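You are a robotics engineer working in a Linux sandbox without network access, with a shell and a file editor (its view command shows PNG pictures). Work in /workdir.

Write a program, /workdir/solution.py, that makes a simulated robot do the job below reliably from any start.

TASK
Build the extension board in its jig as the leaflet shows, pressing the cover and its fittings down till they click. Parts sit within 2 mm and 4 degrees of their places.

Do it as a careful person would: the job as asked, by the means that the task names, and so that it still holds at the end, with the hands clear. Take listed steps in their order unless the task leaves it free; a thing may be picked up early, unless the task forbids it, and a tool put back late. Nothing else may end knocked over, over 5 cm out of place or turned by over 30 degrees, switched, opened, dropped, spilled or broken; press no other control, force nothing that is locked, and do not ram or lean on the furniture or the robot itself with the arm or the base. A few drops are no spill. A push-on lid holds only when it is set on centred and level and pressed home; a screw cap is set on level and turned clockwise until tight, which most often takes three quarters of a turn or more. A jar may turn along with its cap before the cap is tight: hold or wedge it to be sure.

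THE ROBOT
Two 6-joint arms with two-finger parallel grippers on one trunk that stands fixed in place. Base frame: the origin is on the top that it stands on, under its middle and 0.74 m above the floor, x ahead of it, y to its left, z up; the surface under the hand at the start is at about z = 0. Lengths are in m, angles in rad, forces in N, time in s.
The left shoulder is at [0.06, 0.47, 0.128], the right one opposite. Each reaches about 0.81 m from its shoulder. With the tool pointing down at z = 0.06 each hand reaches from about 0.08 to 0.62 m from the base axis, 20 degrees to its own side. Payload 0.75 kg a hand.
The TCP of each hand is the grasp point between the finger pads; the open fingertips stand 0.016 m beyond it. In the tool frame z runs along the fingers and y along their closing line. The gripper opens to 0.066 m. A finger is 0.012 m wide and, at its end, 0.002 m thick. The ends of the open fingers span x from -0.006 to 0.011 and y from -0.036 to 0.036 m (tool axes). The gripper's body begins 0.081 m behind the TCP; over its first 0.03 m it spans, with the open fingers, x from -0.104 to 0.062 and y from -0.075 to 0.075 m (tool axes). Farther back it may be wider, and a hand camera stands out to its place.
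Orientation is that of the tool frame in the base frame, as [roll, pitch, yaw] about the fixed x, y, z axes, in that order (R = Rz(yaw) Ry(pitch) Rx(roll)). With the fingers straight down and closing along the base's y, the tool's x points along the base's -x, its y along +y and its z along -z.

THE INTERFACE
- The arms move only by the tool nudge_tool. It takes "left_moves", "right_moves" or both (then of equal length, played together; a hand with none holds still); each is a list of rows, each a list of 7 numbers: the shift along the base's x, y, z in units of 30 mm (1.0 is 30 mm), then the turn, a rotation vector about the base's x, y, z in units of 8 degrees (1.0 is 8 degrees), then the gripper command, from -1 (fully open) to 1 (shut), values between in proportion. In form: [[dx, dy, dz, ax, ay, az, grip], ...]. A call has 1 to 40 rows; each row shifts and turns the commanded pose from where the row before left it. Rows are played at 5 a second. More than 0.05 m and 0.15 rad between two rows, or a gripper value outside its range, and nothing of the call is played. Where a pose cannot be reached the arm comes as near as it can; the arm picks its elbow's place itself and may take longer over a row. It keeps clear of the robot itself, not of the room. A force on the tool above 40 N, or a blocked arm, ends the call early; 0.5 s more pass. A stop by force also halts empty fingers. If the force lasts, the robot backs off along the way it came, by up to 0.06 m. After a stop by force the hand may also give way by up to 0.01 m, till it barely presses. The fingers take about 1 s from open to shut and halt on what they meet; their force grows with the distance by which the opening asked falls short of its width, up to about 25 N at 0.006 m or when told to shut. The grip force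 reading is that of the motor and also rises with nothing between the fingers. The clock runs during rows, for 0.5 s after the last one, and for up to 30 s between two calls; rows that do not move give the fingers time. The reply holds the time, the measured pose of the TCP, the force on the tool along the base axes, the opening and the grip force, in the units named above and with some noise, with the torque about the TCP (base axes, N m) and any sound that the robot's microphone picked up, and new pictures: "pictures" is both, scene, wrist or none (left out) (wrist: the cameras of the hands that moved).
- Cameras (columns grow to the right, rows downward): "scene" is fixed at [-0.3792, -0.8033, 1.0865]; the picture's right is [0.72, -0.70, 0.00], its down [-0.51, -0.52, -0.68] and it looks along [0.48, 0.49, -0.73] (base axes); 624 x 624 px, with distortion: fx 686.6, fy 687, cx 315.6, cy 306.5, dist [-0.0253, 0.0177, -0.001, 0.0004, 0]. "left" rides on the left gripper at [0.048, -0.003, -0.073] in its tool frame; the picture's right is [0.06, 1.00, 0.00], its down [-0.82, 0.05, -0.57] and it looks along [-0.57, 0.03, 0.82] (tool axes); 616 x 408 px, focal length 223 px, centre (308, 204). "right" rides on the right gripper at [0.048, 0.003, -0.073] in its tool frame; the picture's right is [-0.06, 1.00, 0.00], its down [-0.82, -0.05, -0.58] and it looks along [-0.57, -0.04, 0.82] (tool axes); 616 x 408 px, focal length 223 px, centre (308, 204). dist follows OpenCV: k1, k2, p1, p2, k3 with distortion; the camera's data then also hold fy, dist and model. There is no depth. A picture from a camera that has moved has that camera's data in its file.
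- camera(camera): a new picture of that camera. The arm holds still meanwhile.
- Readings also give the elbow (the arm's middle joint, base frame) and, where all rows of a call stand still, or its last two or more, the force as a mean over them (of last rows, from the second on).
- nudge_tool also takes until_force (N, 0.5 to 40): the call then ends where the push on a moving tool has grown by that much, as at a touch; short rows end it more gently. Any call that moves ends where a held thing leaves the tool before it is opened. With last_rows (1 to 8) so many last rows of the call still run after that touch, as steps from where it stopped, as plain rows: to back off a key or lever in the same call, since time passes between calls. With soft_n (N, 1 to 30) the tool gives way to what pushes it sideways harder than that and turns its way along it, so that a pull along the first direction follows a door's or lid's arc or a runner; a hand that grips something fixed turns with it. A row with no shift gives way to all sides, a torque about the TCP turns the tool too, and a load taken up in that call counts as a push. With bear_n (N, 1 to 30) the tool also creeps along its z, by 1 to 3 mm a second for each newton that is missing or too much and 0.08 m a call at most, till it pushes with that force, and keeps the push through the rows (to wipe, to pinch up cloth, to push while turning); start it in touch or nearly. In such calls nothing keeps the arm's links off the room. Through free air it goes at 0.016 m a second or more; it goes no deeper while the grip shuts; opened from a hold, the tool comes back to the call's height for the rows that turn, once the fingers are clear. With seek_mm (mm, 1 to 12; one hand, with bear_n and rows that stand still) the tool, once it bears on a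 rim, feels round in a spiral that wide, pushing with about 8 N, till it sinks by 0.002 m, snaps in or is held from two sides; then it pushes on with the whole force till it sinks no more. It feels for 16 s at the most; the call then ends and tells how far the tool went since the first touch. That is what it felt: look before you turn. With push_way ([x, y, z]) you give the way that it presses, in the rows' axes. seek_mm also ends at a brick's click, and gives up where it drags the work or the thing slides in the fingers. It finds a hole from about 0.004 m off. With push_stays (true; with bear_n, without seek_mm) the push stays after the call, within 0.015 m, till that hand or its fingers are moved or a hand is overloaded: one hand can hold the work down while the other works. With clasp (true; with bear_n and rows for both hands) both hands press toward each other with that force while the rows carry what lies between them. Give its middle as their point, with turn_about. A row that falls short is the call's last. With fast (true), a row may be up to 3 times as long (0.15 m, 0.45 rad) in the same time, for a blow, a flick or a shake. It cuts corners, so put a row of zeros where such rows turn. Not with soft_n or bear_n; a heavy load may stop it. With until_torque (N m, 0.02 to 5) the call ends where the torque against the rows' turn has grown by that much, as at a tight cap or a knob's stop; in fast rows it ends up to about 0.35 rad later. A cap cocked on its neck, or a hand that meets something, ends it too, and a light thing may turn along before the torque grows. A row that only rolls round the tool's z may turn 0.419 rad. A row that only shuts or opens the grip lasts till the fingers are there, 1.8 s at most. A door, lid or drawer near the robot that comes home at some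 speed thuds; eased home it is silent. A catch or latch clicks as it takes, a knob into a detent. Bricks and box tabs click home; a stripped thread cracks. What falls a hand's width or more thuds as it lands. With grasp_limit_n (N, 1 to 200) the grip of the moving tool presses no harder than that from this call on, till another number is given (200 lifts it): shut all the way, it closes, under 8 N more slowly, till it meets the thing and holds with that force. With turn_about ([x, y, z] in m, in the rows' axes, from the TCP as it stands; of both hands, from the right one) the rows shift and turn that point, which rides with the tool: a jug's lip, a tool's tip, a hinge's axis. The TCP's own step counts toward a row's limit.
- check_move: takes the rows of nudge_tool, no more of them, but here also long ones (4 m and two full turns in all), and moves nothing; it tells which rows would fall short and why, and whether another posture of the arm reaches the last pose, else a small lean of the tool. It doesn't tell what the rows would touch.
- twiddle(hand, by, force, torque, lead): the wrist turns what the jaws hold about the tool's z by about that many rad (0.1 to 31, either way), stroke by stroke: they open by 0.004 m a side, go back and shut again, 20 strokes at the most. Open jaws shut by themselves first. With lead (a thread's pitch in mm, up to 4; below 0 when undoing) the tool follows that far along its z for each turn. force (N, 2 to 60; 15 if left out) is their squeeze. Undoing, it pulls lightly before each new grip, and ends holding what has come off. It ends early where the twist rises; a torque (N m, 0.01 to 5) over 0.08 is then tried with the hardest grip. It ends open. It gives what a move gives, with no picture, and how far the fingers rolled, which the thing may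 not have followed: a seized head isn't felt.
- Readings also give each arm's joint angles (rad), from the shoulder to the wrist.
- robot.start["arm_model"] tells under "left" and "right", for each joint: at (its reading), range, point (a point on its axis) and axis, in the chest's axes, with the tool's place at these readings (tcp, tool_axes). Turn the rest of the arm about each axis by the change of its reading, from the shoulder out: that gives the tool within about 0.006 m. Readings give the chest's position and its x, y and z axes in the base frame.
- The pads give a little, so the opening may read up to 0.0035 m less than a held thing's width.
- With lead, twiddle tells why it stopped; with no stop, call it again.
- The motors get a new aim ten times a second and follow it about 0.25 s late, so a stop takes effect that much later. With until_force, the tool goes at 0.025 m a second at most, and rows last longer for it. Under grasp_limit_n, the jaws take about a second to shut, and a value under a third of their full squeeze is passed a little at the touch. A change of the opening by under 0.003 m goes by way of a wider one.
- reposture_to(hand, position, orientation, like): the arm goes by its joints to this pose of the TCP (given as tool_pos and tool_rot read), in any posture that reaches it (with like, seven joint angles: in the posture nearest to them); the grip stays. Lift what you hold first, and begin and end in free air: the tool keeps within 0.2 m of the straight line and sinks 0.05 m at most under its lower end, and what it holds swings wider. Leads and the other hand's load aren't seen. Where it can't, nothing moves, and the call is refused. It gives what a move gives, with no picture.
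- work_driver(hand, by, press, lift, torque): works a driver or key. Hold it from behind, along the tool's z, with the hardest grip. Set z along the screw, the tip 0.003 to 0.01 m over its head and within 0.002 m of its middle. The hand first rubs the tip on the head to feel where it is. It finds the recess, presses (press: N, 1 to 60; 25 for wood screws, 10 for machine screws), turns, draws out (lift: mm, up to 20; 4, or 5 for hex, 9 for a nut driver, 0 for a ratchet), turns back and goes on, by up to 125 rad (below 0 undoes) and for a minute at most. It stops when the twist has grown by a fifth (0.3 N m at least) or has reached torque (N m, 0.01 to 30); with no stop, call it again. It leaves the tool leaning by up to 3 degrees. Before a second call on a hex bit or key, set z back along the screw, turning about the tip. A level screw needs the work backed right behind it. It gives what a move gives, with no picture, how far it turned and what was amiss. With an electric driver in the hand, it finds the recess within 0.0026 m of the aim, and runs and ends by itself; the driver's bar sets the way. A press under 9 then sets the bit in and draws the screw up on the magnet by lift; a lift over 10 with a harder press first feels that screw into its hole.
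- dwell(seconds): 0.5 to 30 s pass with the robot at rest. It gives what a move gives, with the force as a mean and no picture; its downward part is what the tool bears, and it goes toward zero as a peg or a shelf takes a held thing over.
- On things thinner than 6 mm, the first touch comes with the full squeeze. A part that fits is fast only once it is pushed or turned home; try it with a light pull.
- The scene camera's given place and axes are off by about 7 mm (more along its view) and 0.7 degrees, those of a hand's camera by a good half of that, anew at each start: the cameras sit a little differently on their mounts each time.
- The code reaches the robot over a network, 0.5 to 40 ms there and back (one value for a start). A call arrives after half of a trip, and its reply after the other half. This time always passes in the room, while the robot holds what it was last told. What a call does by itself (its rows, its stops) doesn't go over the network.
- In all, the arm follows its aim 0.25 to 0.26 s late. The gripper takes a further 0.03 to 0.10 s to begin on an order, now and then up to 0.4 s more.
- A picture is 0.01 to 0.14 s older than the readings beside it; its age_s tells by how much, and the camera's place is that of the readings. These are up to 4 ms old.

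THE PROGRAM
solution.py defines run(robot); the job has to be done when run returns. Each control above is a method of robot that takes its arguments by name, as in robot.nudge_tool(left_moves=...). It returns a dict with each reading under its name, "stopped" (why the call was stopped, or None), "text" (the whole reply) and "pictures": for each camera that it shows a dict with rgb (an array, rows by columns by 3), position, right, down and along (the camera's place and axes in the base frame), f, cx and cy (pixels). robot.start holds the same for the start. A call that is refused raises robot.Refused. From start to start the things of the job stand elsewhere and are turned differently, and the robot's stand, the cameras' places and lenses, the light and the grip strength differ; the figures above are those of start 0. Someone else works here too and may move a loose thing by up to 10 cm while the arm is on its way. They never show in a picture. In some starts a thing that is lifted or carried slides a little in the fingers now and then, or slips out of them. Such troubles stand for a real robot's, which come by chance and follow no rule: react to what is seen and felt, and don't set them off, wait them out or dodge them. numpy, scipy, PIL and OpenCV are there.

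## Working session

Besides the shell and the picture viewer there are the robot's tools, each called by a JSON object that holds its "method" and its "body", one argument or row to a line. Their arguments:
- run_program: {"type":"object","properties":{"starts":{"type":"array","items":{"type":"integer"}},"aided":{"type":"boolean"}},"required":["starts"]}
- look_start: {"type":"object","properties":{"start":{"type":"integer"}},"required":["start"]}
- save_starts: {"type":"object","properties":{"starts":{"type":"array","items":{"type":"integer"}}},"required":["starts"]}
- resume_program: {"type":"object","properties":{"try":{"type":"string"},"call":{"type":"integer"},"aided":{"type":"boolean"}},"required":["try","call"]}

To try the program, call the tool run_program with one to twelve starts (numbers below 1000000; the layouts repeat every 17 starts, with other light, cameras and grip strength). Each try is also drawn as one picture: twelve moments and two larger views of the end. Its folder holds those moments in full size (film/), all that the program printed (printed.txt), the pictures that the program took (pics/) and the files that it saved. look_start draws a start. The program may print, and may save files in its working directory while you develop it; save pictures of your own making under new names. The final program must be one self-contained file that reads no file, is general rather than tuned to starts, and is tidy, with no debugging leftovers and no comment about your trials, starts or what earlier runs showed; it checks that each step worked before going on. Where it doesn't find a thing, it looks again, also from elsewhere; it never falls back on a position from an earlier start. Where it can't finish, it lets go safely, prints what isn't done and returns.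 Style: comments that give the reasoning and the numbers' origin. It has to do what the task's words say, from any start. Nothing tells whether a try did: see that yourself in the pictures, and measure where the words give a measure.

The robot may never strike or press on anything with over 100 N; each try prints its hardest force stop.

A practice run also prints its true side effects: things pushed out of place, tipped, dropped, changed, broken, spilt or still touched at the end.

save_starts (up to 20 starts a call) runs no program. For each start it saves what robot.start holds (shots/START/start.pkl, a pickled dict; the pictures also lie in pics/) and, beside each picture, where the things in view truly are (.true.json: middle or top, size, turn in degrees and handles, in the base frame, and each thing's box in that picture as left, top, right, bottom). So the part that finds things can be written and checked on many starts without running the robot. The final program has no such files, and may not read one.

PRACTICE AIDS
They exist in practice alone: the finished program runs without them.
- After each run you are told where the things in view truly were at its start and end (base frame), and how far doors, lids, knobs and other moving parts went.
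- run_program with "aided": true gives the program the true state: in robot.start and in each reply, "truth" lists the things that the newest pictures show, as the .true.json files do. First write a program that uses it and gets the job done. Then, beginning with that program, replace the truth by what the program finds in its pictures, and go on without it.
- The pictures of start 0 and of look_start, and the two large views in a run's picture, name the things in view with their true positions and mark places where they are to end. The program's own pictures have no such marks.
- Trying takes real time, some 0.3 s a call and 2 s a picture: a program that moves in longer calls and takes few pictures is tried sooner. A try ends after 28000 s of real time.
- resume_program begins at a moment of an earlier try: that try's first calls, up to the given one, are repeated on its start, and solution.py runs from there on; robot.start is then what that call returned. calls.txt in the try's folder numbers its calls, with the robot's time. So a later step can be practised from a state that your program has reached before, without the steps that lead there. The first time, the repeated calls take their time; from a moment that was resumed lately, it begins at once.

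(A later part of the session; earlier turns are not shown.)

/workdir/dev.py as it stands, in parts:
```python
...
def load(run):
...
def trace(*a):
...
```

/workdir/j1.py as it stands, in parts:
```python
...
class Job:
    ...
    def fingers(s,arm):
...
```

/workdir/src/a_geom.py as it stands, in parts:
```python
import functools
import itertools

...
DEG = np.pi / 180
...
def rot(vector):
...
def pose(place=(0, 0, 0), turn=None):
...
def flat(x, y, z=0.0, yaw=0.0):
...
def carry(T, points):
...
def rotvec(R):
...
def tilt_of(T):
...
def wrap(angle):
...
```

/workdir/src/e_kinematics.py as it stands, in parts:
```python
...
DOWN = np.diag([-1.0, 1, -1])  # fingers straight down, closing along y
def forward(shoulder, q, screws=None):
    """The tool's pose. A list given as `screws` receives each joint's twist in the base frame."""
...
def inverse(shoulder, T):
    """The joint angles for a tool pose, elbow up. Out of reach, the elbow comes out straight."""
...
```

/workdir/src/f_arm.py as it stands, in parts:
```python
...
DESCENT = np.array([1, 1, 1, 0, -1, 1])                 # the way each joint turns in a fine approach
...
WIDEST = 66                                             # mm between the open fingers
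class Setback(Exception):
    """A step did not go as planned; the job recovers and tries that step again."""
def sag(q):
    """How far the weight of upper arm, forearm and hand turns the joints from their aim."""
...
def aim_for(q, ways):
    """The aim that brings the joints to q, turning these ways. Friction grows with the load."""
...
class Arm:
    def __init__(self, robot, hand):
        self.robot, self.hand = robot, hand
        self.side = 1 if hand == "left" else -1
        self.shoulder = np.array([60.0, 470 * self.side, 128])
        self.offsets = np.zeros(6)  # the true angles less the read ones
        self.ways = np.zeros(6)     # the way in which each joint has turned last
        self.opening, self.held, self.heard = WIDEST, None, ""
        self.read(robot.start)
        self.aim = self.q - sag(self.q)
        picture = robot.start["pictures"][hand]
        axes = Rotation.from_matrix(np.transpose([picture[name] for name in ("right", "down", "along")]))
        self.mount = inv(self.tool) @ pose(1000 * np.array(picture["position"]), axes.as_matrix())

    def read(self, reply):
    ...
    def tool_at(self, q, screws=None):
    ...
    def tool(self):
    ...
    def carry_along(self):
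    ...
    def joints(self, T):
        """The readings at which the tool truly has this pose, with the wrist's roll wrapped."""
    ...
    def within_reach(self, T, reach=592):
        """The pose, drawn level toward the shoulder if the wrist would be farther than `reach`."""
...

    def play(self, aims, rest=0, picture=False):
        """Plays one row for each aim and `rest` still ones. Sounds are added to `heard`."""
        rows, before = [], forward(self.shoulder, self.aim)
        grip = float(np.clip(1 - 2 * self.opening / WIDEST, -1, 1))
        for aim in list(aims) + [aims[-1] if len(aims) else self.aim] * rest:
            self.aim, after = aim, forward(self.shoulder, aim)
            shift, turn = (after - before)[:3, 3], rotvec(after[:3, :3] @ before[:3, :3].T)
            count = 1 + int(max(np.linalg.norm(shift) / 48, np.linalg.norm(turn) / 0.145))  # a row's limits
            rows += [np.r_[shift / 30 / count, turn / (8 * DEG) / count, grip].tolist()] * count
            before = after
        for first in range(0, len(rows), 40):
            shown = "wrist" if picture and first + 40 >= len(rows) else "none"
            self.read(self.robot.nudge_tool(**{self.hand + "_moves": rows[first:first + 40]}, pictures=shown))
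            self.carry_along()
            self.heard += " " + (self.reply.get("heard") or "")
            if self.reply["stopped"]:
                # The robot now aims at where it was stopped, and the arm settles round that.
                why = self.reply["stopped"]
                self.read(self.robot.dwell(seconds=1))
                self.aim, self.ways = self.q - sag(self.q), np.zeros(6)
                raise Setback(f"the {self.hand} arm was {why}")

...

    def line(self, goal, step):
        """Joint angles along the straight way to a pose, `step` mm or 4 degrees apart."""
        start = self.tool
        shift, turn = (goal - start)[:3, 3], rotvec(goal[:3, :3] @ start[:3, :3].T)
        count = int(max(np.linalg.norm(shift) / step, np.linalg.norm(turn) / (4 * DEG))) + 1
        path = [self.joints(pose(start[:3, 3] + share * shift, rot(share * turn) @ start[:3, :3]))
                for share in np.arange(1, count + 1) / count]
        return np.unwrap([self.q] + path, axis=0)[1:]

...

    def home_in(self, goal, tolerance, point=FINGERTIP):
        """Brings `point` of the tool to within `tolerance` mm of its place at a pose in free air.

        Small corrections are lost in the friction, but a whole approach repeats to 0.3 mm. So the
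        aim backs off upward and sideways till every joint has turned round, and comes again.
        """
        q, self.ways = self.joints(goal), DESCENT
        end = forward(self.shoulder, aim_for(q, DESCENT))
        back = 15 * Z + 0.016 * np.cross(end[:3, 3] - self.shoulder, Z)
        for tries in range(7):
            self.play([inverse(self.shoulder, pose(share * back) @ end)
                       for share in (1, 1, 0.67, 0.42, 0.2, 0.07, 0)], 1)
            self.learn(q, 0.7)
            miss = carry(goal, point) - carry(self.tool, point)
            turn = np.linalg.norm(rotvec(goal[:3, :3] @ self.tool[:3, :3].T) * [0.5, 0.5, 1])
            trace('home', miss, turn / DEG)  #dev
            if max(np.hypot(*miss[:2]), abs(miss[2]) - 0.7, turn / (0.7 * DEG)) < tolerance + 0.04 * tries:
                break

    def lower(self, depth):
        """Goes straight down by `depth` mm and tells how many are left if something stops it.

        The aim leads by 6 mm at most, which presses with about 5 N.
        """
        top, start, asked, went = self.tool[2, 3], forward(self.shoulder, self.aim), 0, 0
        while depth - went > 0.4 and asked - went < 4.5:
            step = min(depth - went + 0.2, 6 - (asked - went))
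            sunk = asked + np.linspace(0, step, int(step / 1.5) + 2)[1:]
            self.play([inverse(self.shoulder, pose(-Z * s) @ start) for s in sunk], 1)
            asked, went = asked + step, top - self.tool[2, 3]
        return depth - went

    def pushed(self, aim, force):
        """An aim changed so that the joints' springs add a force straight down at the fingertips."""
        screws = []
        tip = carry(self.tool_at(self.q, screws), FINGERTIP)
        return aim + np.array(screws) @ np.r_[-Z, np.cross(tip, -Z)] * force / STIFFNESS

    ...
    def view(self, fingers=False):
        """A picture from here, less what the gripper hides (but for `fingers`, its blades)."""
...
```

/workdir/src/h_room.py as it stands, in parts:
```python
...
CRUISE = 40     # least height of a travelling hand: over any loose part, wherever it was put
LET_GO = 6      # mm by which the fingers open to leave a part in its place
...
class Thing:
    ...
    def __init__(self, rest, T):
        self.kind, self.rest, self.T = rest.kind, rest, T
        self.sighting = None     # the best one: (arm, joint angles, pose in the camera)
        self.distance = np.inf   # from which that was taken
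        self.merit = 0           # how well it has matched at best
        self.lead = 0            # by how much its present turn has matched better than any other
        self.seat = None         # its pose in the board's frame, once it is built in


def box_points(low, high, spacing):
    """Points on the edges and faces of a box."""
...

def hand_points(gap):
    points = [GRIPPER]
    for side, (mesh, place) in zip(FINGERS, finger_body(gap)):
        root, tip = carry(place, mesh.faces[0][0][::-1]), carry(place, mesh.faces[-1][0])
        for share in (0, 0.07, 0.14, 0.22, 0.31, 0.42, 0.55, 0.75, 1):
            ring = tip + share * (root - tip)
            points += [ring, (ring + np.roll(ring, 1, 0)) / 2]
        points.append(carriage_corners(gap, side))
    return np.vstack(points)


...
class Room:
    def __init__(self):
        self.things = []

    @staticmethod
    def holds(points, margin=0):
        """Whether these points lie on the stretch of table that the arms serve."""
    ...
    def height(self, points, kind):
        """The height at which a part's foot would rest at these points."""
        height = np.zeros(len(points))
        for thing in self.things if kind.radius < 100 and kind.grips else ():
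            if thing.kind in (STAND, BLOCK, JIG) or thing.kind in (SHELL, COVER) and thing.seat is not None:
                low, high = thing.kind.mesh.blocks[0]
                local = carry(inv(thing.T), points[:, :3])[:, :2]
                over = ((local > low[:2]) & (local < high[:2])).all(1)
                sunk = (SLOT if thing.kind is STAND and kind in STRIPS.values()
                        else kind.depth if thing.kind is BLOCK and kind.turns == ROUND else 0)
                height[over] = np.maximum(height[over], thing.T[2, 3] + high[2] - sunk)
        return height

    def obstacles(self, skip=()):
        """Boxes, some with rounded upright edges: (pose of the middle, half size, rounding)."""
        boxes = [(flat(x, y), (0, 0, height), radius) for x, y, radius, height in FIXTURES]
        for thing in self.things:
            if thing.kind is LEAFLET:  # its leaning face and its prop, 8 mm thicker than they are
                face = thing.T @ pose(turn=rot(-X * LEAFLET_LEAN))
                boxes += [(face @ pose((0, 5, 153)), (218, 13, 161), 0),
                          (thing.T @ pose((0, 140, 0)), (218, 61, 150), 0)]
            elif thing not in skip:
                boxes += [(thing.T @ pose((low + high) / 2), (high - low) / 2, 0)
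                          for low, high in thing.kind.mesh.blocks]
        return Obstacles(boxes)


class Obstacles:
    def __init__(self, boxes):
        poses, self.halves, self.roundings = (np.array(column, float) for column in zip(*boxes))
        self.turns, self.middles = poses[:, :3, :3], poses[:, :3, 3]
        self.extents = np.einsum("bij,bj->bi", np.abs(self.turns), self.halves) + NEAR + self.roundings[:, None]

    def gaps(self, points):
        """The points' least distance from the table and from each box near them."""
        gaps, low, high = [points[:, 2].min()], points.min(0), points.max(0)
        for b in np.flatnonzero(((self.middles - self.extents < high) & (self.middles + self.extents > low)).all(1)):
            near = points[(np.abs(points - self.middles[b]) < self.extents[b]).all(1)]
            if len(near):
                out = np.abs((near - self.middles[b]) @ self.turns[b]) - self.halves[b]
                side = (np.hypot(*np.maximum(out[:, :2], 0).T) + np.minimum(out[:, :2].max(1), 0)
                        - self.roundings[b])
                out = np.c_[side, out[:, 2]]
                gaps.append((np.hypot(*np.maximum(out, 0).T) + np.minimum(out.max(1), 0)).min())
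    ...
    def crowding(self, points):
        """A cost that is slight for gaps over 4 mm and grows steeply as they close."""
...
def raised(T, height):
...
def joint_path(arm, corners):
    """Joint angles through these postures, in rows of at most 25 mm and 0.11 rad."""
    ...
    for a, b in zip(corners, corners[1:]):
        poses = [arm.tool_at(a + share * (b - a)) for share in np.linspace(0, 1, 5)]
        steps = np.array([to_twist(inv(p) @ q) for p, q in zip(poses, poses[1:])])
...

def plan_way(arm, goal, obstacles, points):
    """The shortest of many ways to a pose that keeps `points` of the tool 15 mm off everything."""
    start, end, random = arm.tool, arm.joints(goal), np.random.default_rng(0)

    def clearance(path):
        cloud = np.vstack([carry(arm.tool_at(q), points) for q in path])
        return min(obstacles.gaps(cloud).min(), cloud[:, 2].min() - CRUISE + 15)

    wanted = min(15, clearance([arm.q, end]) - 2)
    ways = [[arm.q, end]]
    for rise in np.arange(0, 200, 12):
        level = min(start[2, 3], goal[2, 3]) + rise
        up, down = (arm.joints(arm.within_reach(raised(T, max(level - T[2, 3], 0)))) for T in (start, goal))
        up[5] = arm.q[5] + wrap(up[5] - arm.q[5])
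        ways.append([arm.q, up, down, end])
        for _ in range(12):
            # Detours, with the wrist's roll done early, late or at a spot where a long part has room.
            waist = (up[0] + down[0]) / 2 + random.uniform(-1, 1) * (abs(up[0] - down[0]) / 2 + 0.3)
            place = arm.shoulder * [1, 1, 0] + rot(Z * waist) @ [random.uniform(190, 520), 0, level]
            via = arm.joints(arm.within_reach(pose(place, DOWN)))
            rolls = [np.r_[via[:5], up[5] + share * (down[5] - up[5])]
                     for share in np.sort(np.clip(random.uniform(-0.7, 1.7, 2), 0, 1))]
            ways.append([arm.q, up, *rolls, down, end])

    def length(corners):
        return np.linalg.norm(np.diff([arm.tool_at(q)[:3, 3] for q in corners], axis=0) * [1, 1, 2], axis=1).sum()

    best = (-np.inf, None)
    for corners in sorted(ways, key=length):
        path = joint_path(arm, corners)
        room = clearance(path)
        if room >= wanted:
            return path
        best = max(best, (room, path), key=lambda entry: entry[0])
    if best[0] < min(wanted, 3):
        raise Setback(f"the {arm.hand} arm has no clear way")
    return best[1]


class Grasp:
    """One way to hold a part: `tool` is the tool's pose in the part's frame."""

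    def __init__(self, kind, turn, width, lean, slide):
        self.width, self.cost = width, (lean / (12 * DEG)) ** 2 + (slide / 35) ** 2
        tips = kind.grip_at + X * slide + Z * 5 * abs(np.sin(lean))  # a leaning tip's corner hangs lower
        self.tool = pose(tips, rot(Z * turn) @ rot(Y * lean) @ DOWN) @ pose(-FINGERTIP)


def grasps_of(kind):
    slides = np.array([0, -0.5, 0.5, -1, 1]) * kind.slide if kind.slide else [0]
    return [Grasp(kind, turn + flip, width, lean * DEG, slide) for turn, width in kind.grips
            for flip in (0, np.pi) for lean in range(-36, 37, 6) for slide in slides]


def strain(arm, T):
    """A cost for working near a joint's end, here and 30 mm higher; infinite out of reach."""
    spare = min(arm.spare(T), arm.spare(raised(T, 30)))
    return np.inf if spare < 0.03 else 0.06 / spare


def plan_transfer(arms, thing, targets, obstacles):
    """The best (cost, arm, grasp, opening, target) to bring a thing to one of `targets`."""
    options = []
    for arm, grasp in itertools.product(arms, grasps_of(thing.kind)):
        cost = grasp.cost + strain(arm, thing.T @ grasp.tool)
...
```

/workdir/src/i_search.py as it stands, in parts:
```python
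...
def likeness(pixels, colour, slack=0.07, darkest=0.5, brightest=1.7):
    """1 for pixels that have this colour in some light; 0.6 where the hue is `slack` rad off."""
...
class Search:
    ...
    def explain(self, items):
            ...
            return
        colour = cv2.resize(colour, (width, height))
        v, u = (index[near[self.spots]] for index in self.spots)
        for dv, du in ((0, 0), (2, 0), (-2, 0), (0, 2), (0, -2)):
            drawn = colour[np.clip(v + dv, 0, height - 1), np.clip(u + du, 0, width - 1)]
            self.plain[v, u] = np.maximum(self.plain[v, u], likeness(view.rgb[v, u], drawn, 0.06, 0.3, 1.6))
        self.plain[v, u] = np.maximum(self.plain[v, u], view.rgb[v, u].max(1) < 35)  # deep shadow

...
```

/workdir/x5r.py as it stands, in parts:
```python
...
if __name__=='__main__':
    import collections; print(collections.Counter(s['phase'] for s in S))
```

```bash
cd /workdir && export OMP_NUM_THREADS=1 && python - <<'E'
import glob,pickle,collections
H=collections.Counter(); S=collections.Counter()
for f in sorted(glob.glob('runs/*/log.pkl')):
    try:
        L=pickle.load(open(f,'rb'))
        for l in L:
            r=l[2]
            if isinstance(r,dict):
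                if r.get('heard'): H[str(r['heard'])]+=1
                if r.get('stopped'): S[r['stopped'][18:]]+=1
    except Exception as e: pass
print(H); print(S)
L=pickle.load(open('runs/012_start18/log.pkl','rb'))
print([ (i,l[2]['text'][:200], l[2].get('heard')) for i,l in enumerate(L) if l[2].get('stopped')])
print(L[48][2]['truth'][:2])
E
```

```text
Counter({'snap': 24, 'pop': 2})
Counter({'right hand): the force on the tool passed its limit at 40 N (the readings are from after the stop); the commanded pose is now the measured one': 4, 'right hand): the force on the tool passed its limit at 41 N (the readings are from after the stop); the commanded pose is now the measured one': 1, '(right hand): the held thing left the tool; the commanded pose is now the measured one': 1, 'right hand): the force on the tool passed its limit at 47 N (the readings are from after the stop); the commanded pose is now the measured one': 1, 'left hand): the held thing left the tool; the commanded pose is now the measured one': 1})
[(202, 'time: 382.8\nleft_tool_pos: [0.2867, 0.4828, 0.1993]\nleft_tool_rot: [3.112, 0.002, 3.133]\nleft_contact_force: [-0.3, -0.8, 0.0]\nleft_torque: [0.01, -0.04, -0.02]\nleft_finger_gap: 0.0241\nleft_grasp_forc', None)]
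[{'name': 'white lower shell', 'centre': [0.299, -0.023, 0.021], 'size': [0.265, 0.058, 0.022], 'yaw': -90.0, 'tilt': 0, 'foot_top_z': [0.01, 0.032]}, {'name': 'red contact strip', 'centre': [0.282, -0.054, 0.061], 'size': [0.176, 0.008, 0.023], 'yaw': -90.0, 'tilt': 0, 'foot_top_z': [0.049, 0.072]}]
```

```bash
cd /workdir && cp -r src old/src3 && python - <<'E'
import re
def sub(f,a,b,n=1):
    s=open(f).read(); assert s.count(a)>=1,(f,a); open(f,'w').write(s.replace(a,b,n))
def between(f,a,b,new):
    s=open(f).read(); i=s.index(a); j=s.index(b,i) if b else len(s); open(f,'w').write(s[:i]+new+s[j:])
f='src/f_arm.py'
sub(f,'''        self.opening, self.held, self.heard = WIDEST, None, ""
''','''        self.adrift = False         # whether the robot has changed its aim by itself
        self.opening, self.heard = WIDEST, ""
        self.held, self.width = None, 0  # (thing, its pose in the tool), and the gap that it leaves
''')
between(f,'    def play(self','    def line(self','''    def holds(self):
        """Whether the thing that was taken is still between the fingers."""
        return self.held is not None and abs(self.gap - self.width) < 4

    def nudge(self, rows, picture=False, **options):
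        """Plays rows of [shift, turn] in the robot's units and tells why they were stopped, if so."""
        grip = float(np.clip(1 - 2 * self.opening / WIDEST, -1, 1))
        self.read(self.robot.nudge_tool(**{self.hand + "_moves": [[*row, grip] for row in rows]},
                                        pictures="wrist" if picture else "none", **options))
        self.carry_along()
        self.heard += " " + (self.reply.get("heard") or "")
        return self.reply["stopped"]

    def play(self, aims, rest=0, picture=False):
        """Plays one row for each aim and `rest` still ones."""
        rows, before = [], forward(self.shoulder, self.aim)
        for aim in list(aims) + [aims[-1] if len(aims) else self.aim] * rest:
            self.aim, after = aim, forward(self.shoulder, aim)
            shift, turn = (after - before)[:3, 3], rotvec(after[:3, :3] @ before[:3, :3].T)
            count = 1 + int(max(np.linalg.norm(shift) / 48, np.linalg.norm(turn) / 0.145))  # a row's limits
            rows += [np.r_[shift / 30 / count, turn / (8 * DEG) / count].tolist()] * count
            before = after
        for first in range(0, len(rows), 40):
            why = self.nudge(rows[first:first + 40], picture and first + 40 >= len(rows))
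            if why:
                # The robot now aims at where it was stopped, and the arm settles round that.
                self.nudge([[0] * 6] * 4)
                self.aim, self.ways, self.adrift = self.q - sag(self.q), np.zeros(6), True
                raise Setback(f"the {self.hand} arm was {why}")
            if self.held and not self.holds():
                self.adrift = True
                raise Setback(f"the {self.hand} hand has lost its load")

    def learn(self, wanted, share):
        """Friction explains a miss of 0.02 rad at most; more than that is a touch."""
        self.aim = self.aim - share * np.clip(wrap(wanted - self.q), -0.02, 0.02)

    def follow(self, path, picture=False):
        """Moves through free air along joint angles, a row for each. It ends 2 mm or so off."""
        aims = []
        for before, q in zip([self.q, *path], path):
            self.ways = np.where(np.abs(q - before) > 0.002, np.sign(q - before), self.ways)
            aims.append(aim_for(q, self.ways))
        self.play(aims, 1 + picture, picture)
        if self.adrift or np.abs(wrap(path[-1] - self.q)).max() > 0.08:
            trace('EV adrift', 1000 * wrap(path[-1] - self.q))  #dev
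            self.aim, self.adrift = aim_for(self.q, self.ways), False
        else:
            self.learn(path[-1], 0.3)

''')
between(f,'    def home_in(self','    def lower(self','''    def home_in(self, goal, tolerance, point=FINGERTIP):
        """Brings `point` of the tool to within `tolerance` mm of the upright line through its place.

        Small corrections are lost in the friction, but a whole approach repeats to 1 mm or better.
        So the aim backs off upward and sideways till every joint has turned round, and comes again.
        """
        q, self.ways = self.joints(goal), DESCENT
        end = forward(self.shoulder, aim_for(q, DESCENT))
        back = 20 * Z + 0.016 * np.cross(end[:3, 3] - self.shoulder, Z)
        for tries in range(9):
            self.play([inverse(self.shoulder, self.within_reach(pose(share * back) @ end, 603))
                       for share in (1, 1, 0.65, 0.38, 0.18, 0.06, 0)], 1)
            self.learn(q, max(0.7 - 0.15 * tries, 0.4))  # later misses are mostly scatter
            miss = carry(goal, point) - carry(self.tool, point)
            turn = np.linalg.norm(rotvec(goal[:3, :3] @ self.tool[:3, :3].T) * [0.5, 0.5, 1])
            trace('home', miss, turn / DEG)  #dev
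            if max(np.hypot(*miss[:2]), abs(miss[2]) - 2, turn / (0.7 * DEG)) < tolerance + 0.07 * tries:
                break

''')
sub(f,'''    def pushed(self''','''    def seek(self):
        """Has the robot feel round for the hole under the held part and push the part down it."""
        why = self.nudge([[0] * 6] * 2, bear_n=5, seek_mm=4, push_way=[0, 0, -1])
        trace('EV seek', why and why[24:60], self.reply.get(f'the {self.hand} tool went since the first touch'))  #dev
        self.aim, self.ways, self.adrift = self.q, np.zeros(6), True

    def pushed(self''')

f='src/h_room.py'
sub(f,'''        self.seat = None  ''','''        self.askew = False       # whether it may lie tilted
        self.seat = None  ''')
sub(f,'''        for thing in self.things if kind.radius < 100 and kind.grips else ():''','''        for thing in self.things if kind.grips else ():''')
sub(f,'''class Obstacles:''','''    def free_spots(self, thing, rest):
        """Poses on bare table near a thing, with 25 mm round it for the fingers."""
        corners = carry(rest.T, thing.kind.mesh.corners)
        half = np.r_[corners.max(0)[:2] + 15, 0]
        ground, obstacles = box_points(5 * Z - half, 5 * Z + half, 12), self.obstacles([thing])
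        places = [(x, y) for x in range(120, 500, 30) for y in range(-570, 571, 30)]
        spots = []
        for x, y in sorted(places, key=lambda place: np.linalg.norm(thing.T[:2, 3] - place)):
            yaw = self.random.uniform(0, np.pi)
            for turn in (yaw, yaw + QUARTER):
                if (obstacles.gaps(carry(flat(x, y, 0, turn), ground))[1:] > 10).all():
                    spots += [flat(x, y, 0, turn + half_turn) @ rest.T for half_turn in (0, np.pi)]
            if len(spots) >= (80 if rest.upright else 8):
                break
        return spots


class Obstacles:''')
sub(f,'''        return Obstacles(boxes)


''','''        return Obstacles(boxes)

''')
sub(f,'''        self.things = []
''','''        self.things, self.random = [], np.random.default_rng(0)
''')
between(f,'def plan_way(','    def length(','''def plan_way(arm, goal, obstacles, points):
    """The shortest of many ways to a pose that keeps `points` of the tool 15 mm off everything."""
    random = np.random.default_rng(0)

    def clearance(path):
        cloud = np.vstack([carry(arm.tool_at(q), points) for q in path])
        return min(obstacles.gaps(cloud).min(), cloud[:, 2].min() - CRUISE + 15)

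    def above(T, q, height):
        higher = arm.joints(arm.within_reach(raised(T, height))) if height > 0 else q
        return q + wrap(higher - q)

    # From close quarters the way leads straight up first; into them, straight down.
    ends = (arm.tool, arm.q), (goal, arm.joints(goal))
    clear = [max((above(T, q, height) for height in range(0, 90, 10)), key=lambda q: min(clearance([q]), 12))
             for T, q in ends]
    wanted, heights = min(15, clearance(clear) - 2), [arm.tool_at(q)[2, 3] for q in clear]
    ways = [clear]
    for level in min(heights) + np.arange(0, 200, 12):
        up, down = (above(T, q, max(level, height) - T[2, 3]) for (T, q), height in zip(ends, heights))
        ways.append([up, down])
        for _ in range(12):
            # Detours, with the wrist's roll done early, late or at a spot where a long part has room.
            waist = (up[0] + down[0]) / 2 + random.uniform(-1, 1) * (abs(up[0] - down[0]) / 2 + 0.3)
            place = arm.shoulder * [1, 1, 0] + rot(Z * waist) @ [random.uniform(190, 520), 0, level]
            via = arm.joints(arm.within_reach(pose(place, DOWN)))
            rolls = [np.r_[via[:5], up[5] + share * (down[5] - up[5])]
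                     for share in np.sort(np.clip(random.uniform(-0.7, 1.7, 2), 0, 1))]
            ways.append([up, *rolls, down])

''')
between(f,'    def length(',None,'''    def length(corners):
        places = [arm.tool_at(q)[:3, 3] for q in (clear[0], *corners, clear[1])]
        return np.linalg.norm(np.diff(places, axis=0) * [1, 1, 2], axis=1).sum()

    best = (-np.inf, None)
    for corners in sorted(ways, key=length):
        best = max(best, (clearance(joint_path(arm, corners)), corners), key=lambda entry: entry[0])
        if best[0] >= wanted:
            break
    if best[0] < min(wanted, 3):
        raise Setback(f"the {arm.hand} arm has no clear way")
    return joint_path(arm, [arm.q, *best[1], ends[1][1]])


class Grasp:
    """One way to hold a part: `tool` is the tool's pose in the part's frame."""

    def __init__(self, tips, turn, width, lean, cost):
        self.width, self.cost = width, cost
        self.tool = pose(tips, rot(Z * turn) @ rot(Y * lean) @ DOWN) @ pose(-FINGERTIP)


@functools.cache
def grasps_of(kind, upright):
    """An upright part is held as it will be built in; a fallen one anyhow, by its upper part."""
    if upright:
        slides = np.array([0, -0.5, 0.5, -1, 1]) * kind.slide if kind.slide else [0]
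        # The corner of a leaning fingertip, 5 mm from its middle, hangs lower.
        return [Grasp(kind.grip_at + [slide, 0, 5 * abs(np.sin(lean))], turn + flip, width, lean, (slide / 35) ** 2)
                for turn, width in kind.grips for flip in (0, np.pi)
                for lean in np.arange(-36, 37, 6) * DEG for slide in slides]
    grips = [(QUARTER, 16)] if kind in STRIPS.values() else kind.grips  # a strip's tab, by its ends
    return [Grasp(kind.grip_at + 4 * Z - rot(Z * (turn + flip)) @ rot(Y * lean) @ Z * depth,
                  turn + flip, width, lean, cost)
            for turn, width in grips for flip in (0, np.pi) for lean in np.arange(-180, 180, 5) * DEG
            for depth, cost in ((3, 0), (1, 1.5), (-1, 5))]


def strain(arm, T):
    """A cost for leaning and for working near a joint's end, here and 30 mm higher."""
    lean = np.pi - tilt_of(T)
    if lean > 56 * DEG:  # the gripper's body would meet the table
        return np.inf
    spare = min(arm.spare(T), arm.spare(raised(T, 30)))
    return np.inf if spare < 0.03 else 0.06 / spare + (lean / (17 * DEG)) ** 2


Transfer = collections.namedtuple("Transfer", "cost arm grasp opening target")


def plan_transfer(arms, thing, targets, obstacles, kept=None):
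    """The best way to bring a thing to one of `targets`. The grasp of the `kept` one is preferred."""
    options = []
    for arm, grasp in itertools.product(arms, grasps_of(thing.kind, thing.rest.upright)):
        cost = grasp.cost + strain(arm, thing.T @ grasp.tool) - (bool(kept) and kept[1:3] == (arm, grasp))
        if cost < np.inf:
            options += [(cost + strain(arm, T @ grasp.tool), arm, grasp, T) for T in targets]

    @functools.cache
    def taking(grasp):
        """The fingers like 6 mm a side for coming down, and make do with 3.5."""
        openings = [(penalty, min(grasp.width + extra, WIDEST)) for extra, penalty in ((12, 0), (7, 0.7))]
        return min((penalty + obstacles.crowding(carry(thing.T @ grasp.tool, hand_points(opening))), opening)
                   for penalty, opening in openings)

    best = Transfer(np.inf, None, None, None, None)
    for cost, arm, grasp, T in sorted(options, key=lambda option: option[0]):
        if cost >= best.cost:
            break
        cost += taking(grasp)[0]
        if cost < best.cost:
            leaving = raised(T, 2.5 * thing.kind.clicks) @ grasp.tool
            cost += obstacles.crowding(carry(leaving, hand_points(grasp.width + LET_GO)))
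        if cost < best.cost:
            best = Transfer(cost, arm, grasp, taking(grasp)[1], T)
    return best
''')
sub(f,'def hand_points(gap):','@functools.lru_cache(64)\ndef hand_points(gap):')
sub(f,'''        poses = [arm.tool_at(a + share * (b - a)) for share in np.linspace(0, 1, 5)]''','''        poses = [arm.tool_at(a + share * (b - a)) for share in np.linspace(0, 1, 5)]''')
sub('src/a_geom.py','import functools\n','import collections\nimport functools\n')

f='src/i_search.py'
sub(f,'''        colour = cv2.resize(colour, (width, height))
        v, u = (index[near[self.spots]] for index in self.spots)
        for dv, du in ((0, 0), (2, 0), (-2, 0), (0, 2), (0, -2)):
            drawn = colour[np.clip(v + dv, 0, height - 1), np.clip(u + du, 0, width - 1)]
            self.plain[v, u] = np.maximum(self.plain[v, u], likeness(view.rgb[v, u], drawn, 0.06, 0.3, 1.6))
''','''        tinted = colour.copy()
        for index in range(len(items)):  # the light and the exposure tint each thing a little
            own = (owner == index) & ~self.blind[::2, ::2]
            if own.sum() > 200:
                gain = np.median(view.rgb[::2, ::2][own] / colour[own], axis=0) + 0.01
                tinted[owner == index] *= np.clip(gain / gain.mean(), 0.85, 1.15) * np.clip(gain.mean(), 0.7, 1.4)
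        colour, tinted = (cv2.resize(image, (width, height)) for image in (colour, tinted))
        v, u = (index[near[self.spots]] for index in self.spots)
        for image, dv, du in ((colour, 0, 0), *((tinted, *step) for step in ((0, 0), (2, 0), (-2, 0), (0, 2), (0, -2)))):
            drawn = image[np.clip(v + dv, 0, height - 1), np.clip(u + du, 0, width - 1)]
            self.plain[v, u] = np.maximum(self.plain[v, u], likeness(view.rgb[v, u], drawn, 0.06, 0.3, 1.6))
''')
E
grep -n "def joint_path" -A12 src/h_room.py
```

```text
143:def joint_path(arm, corners):
144-    """Joint angles through these postures, in rows of at most 25 mm and 0.11 rad."""
145-    path = []
146-    for a, b in zip(corners, corners[1:]):
147-        poses = [arm.tool_at(a + share * (b - a)) for share in np.linspace(0, 1, 5)]
148-        steps = np.array([to_twist(inv(p) @ q) for p, q in zip(poses, poses[1:])])
149-        count = int(4 * max(np.linalg.norm(steps[:, :3], axis=1).max() / 25,
150-                            np.linalg.norm(steps[:, 3:], axis=1).max() / 0.11)) + 1
151-        path += [a + (b - a) * k / count for k in range(1, count + 1)]
152-    return path
153-
154-
155-def plan_way(arm, goal, obstacles, points):
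```

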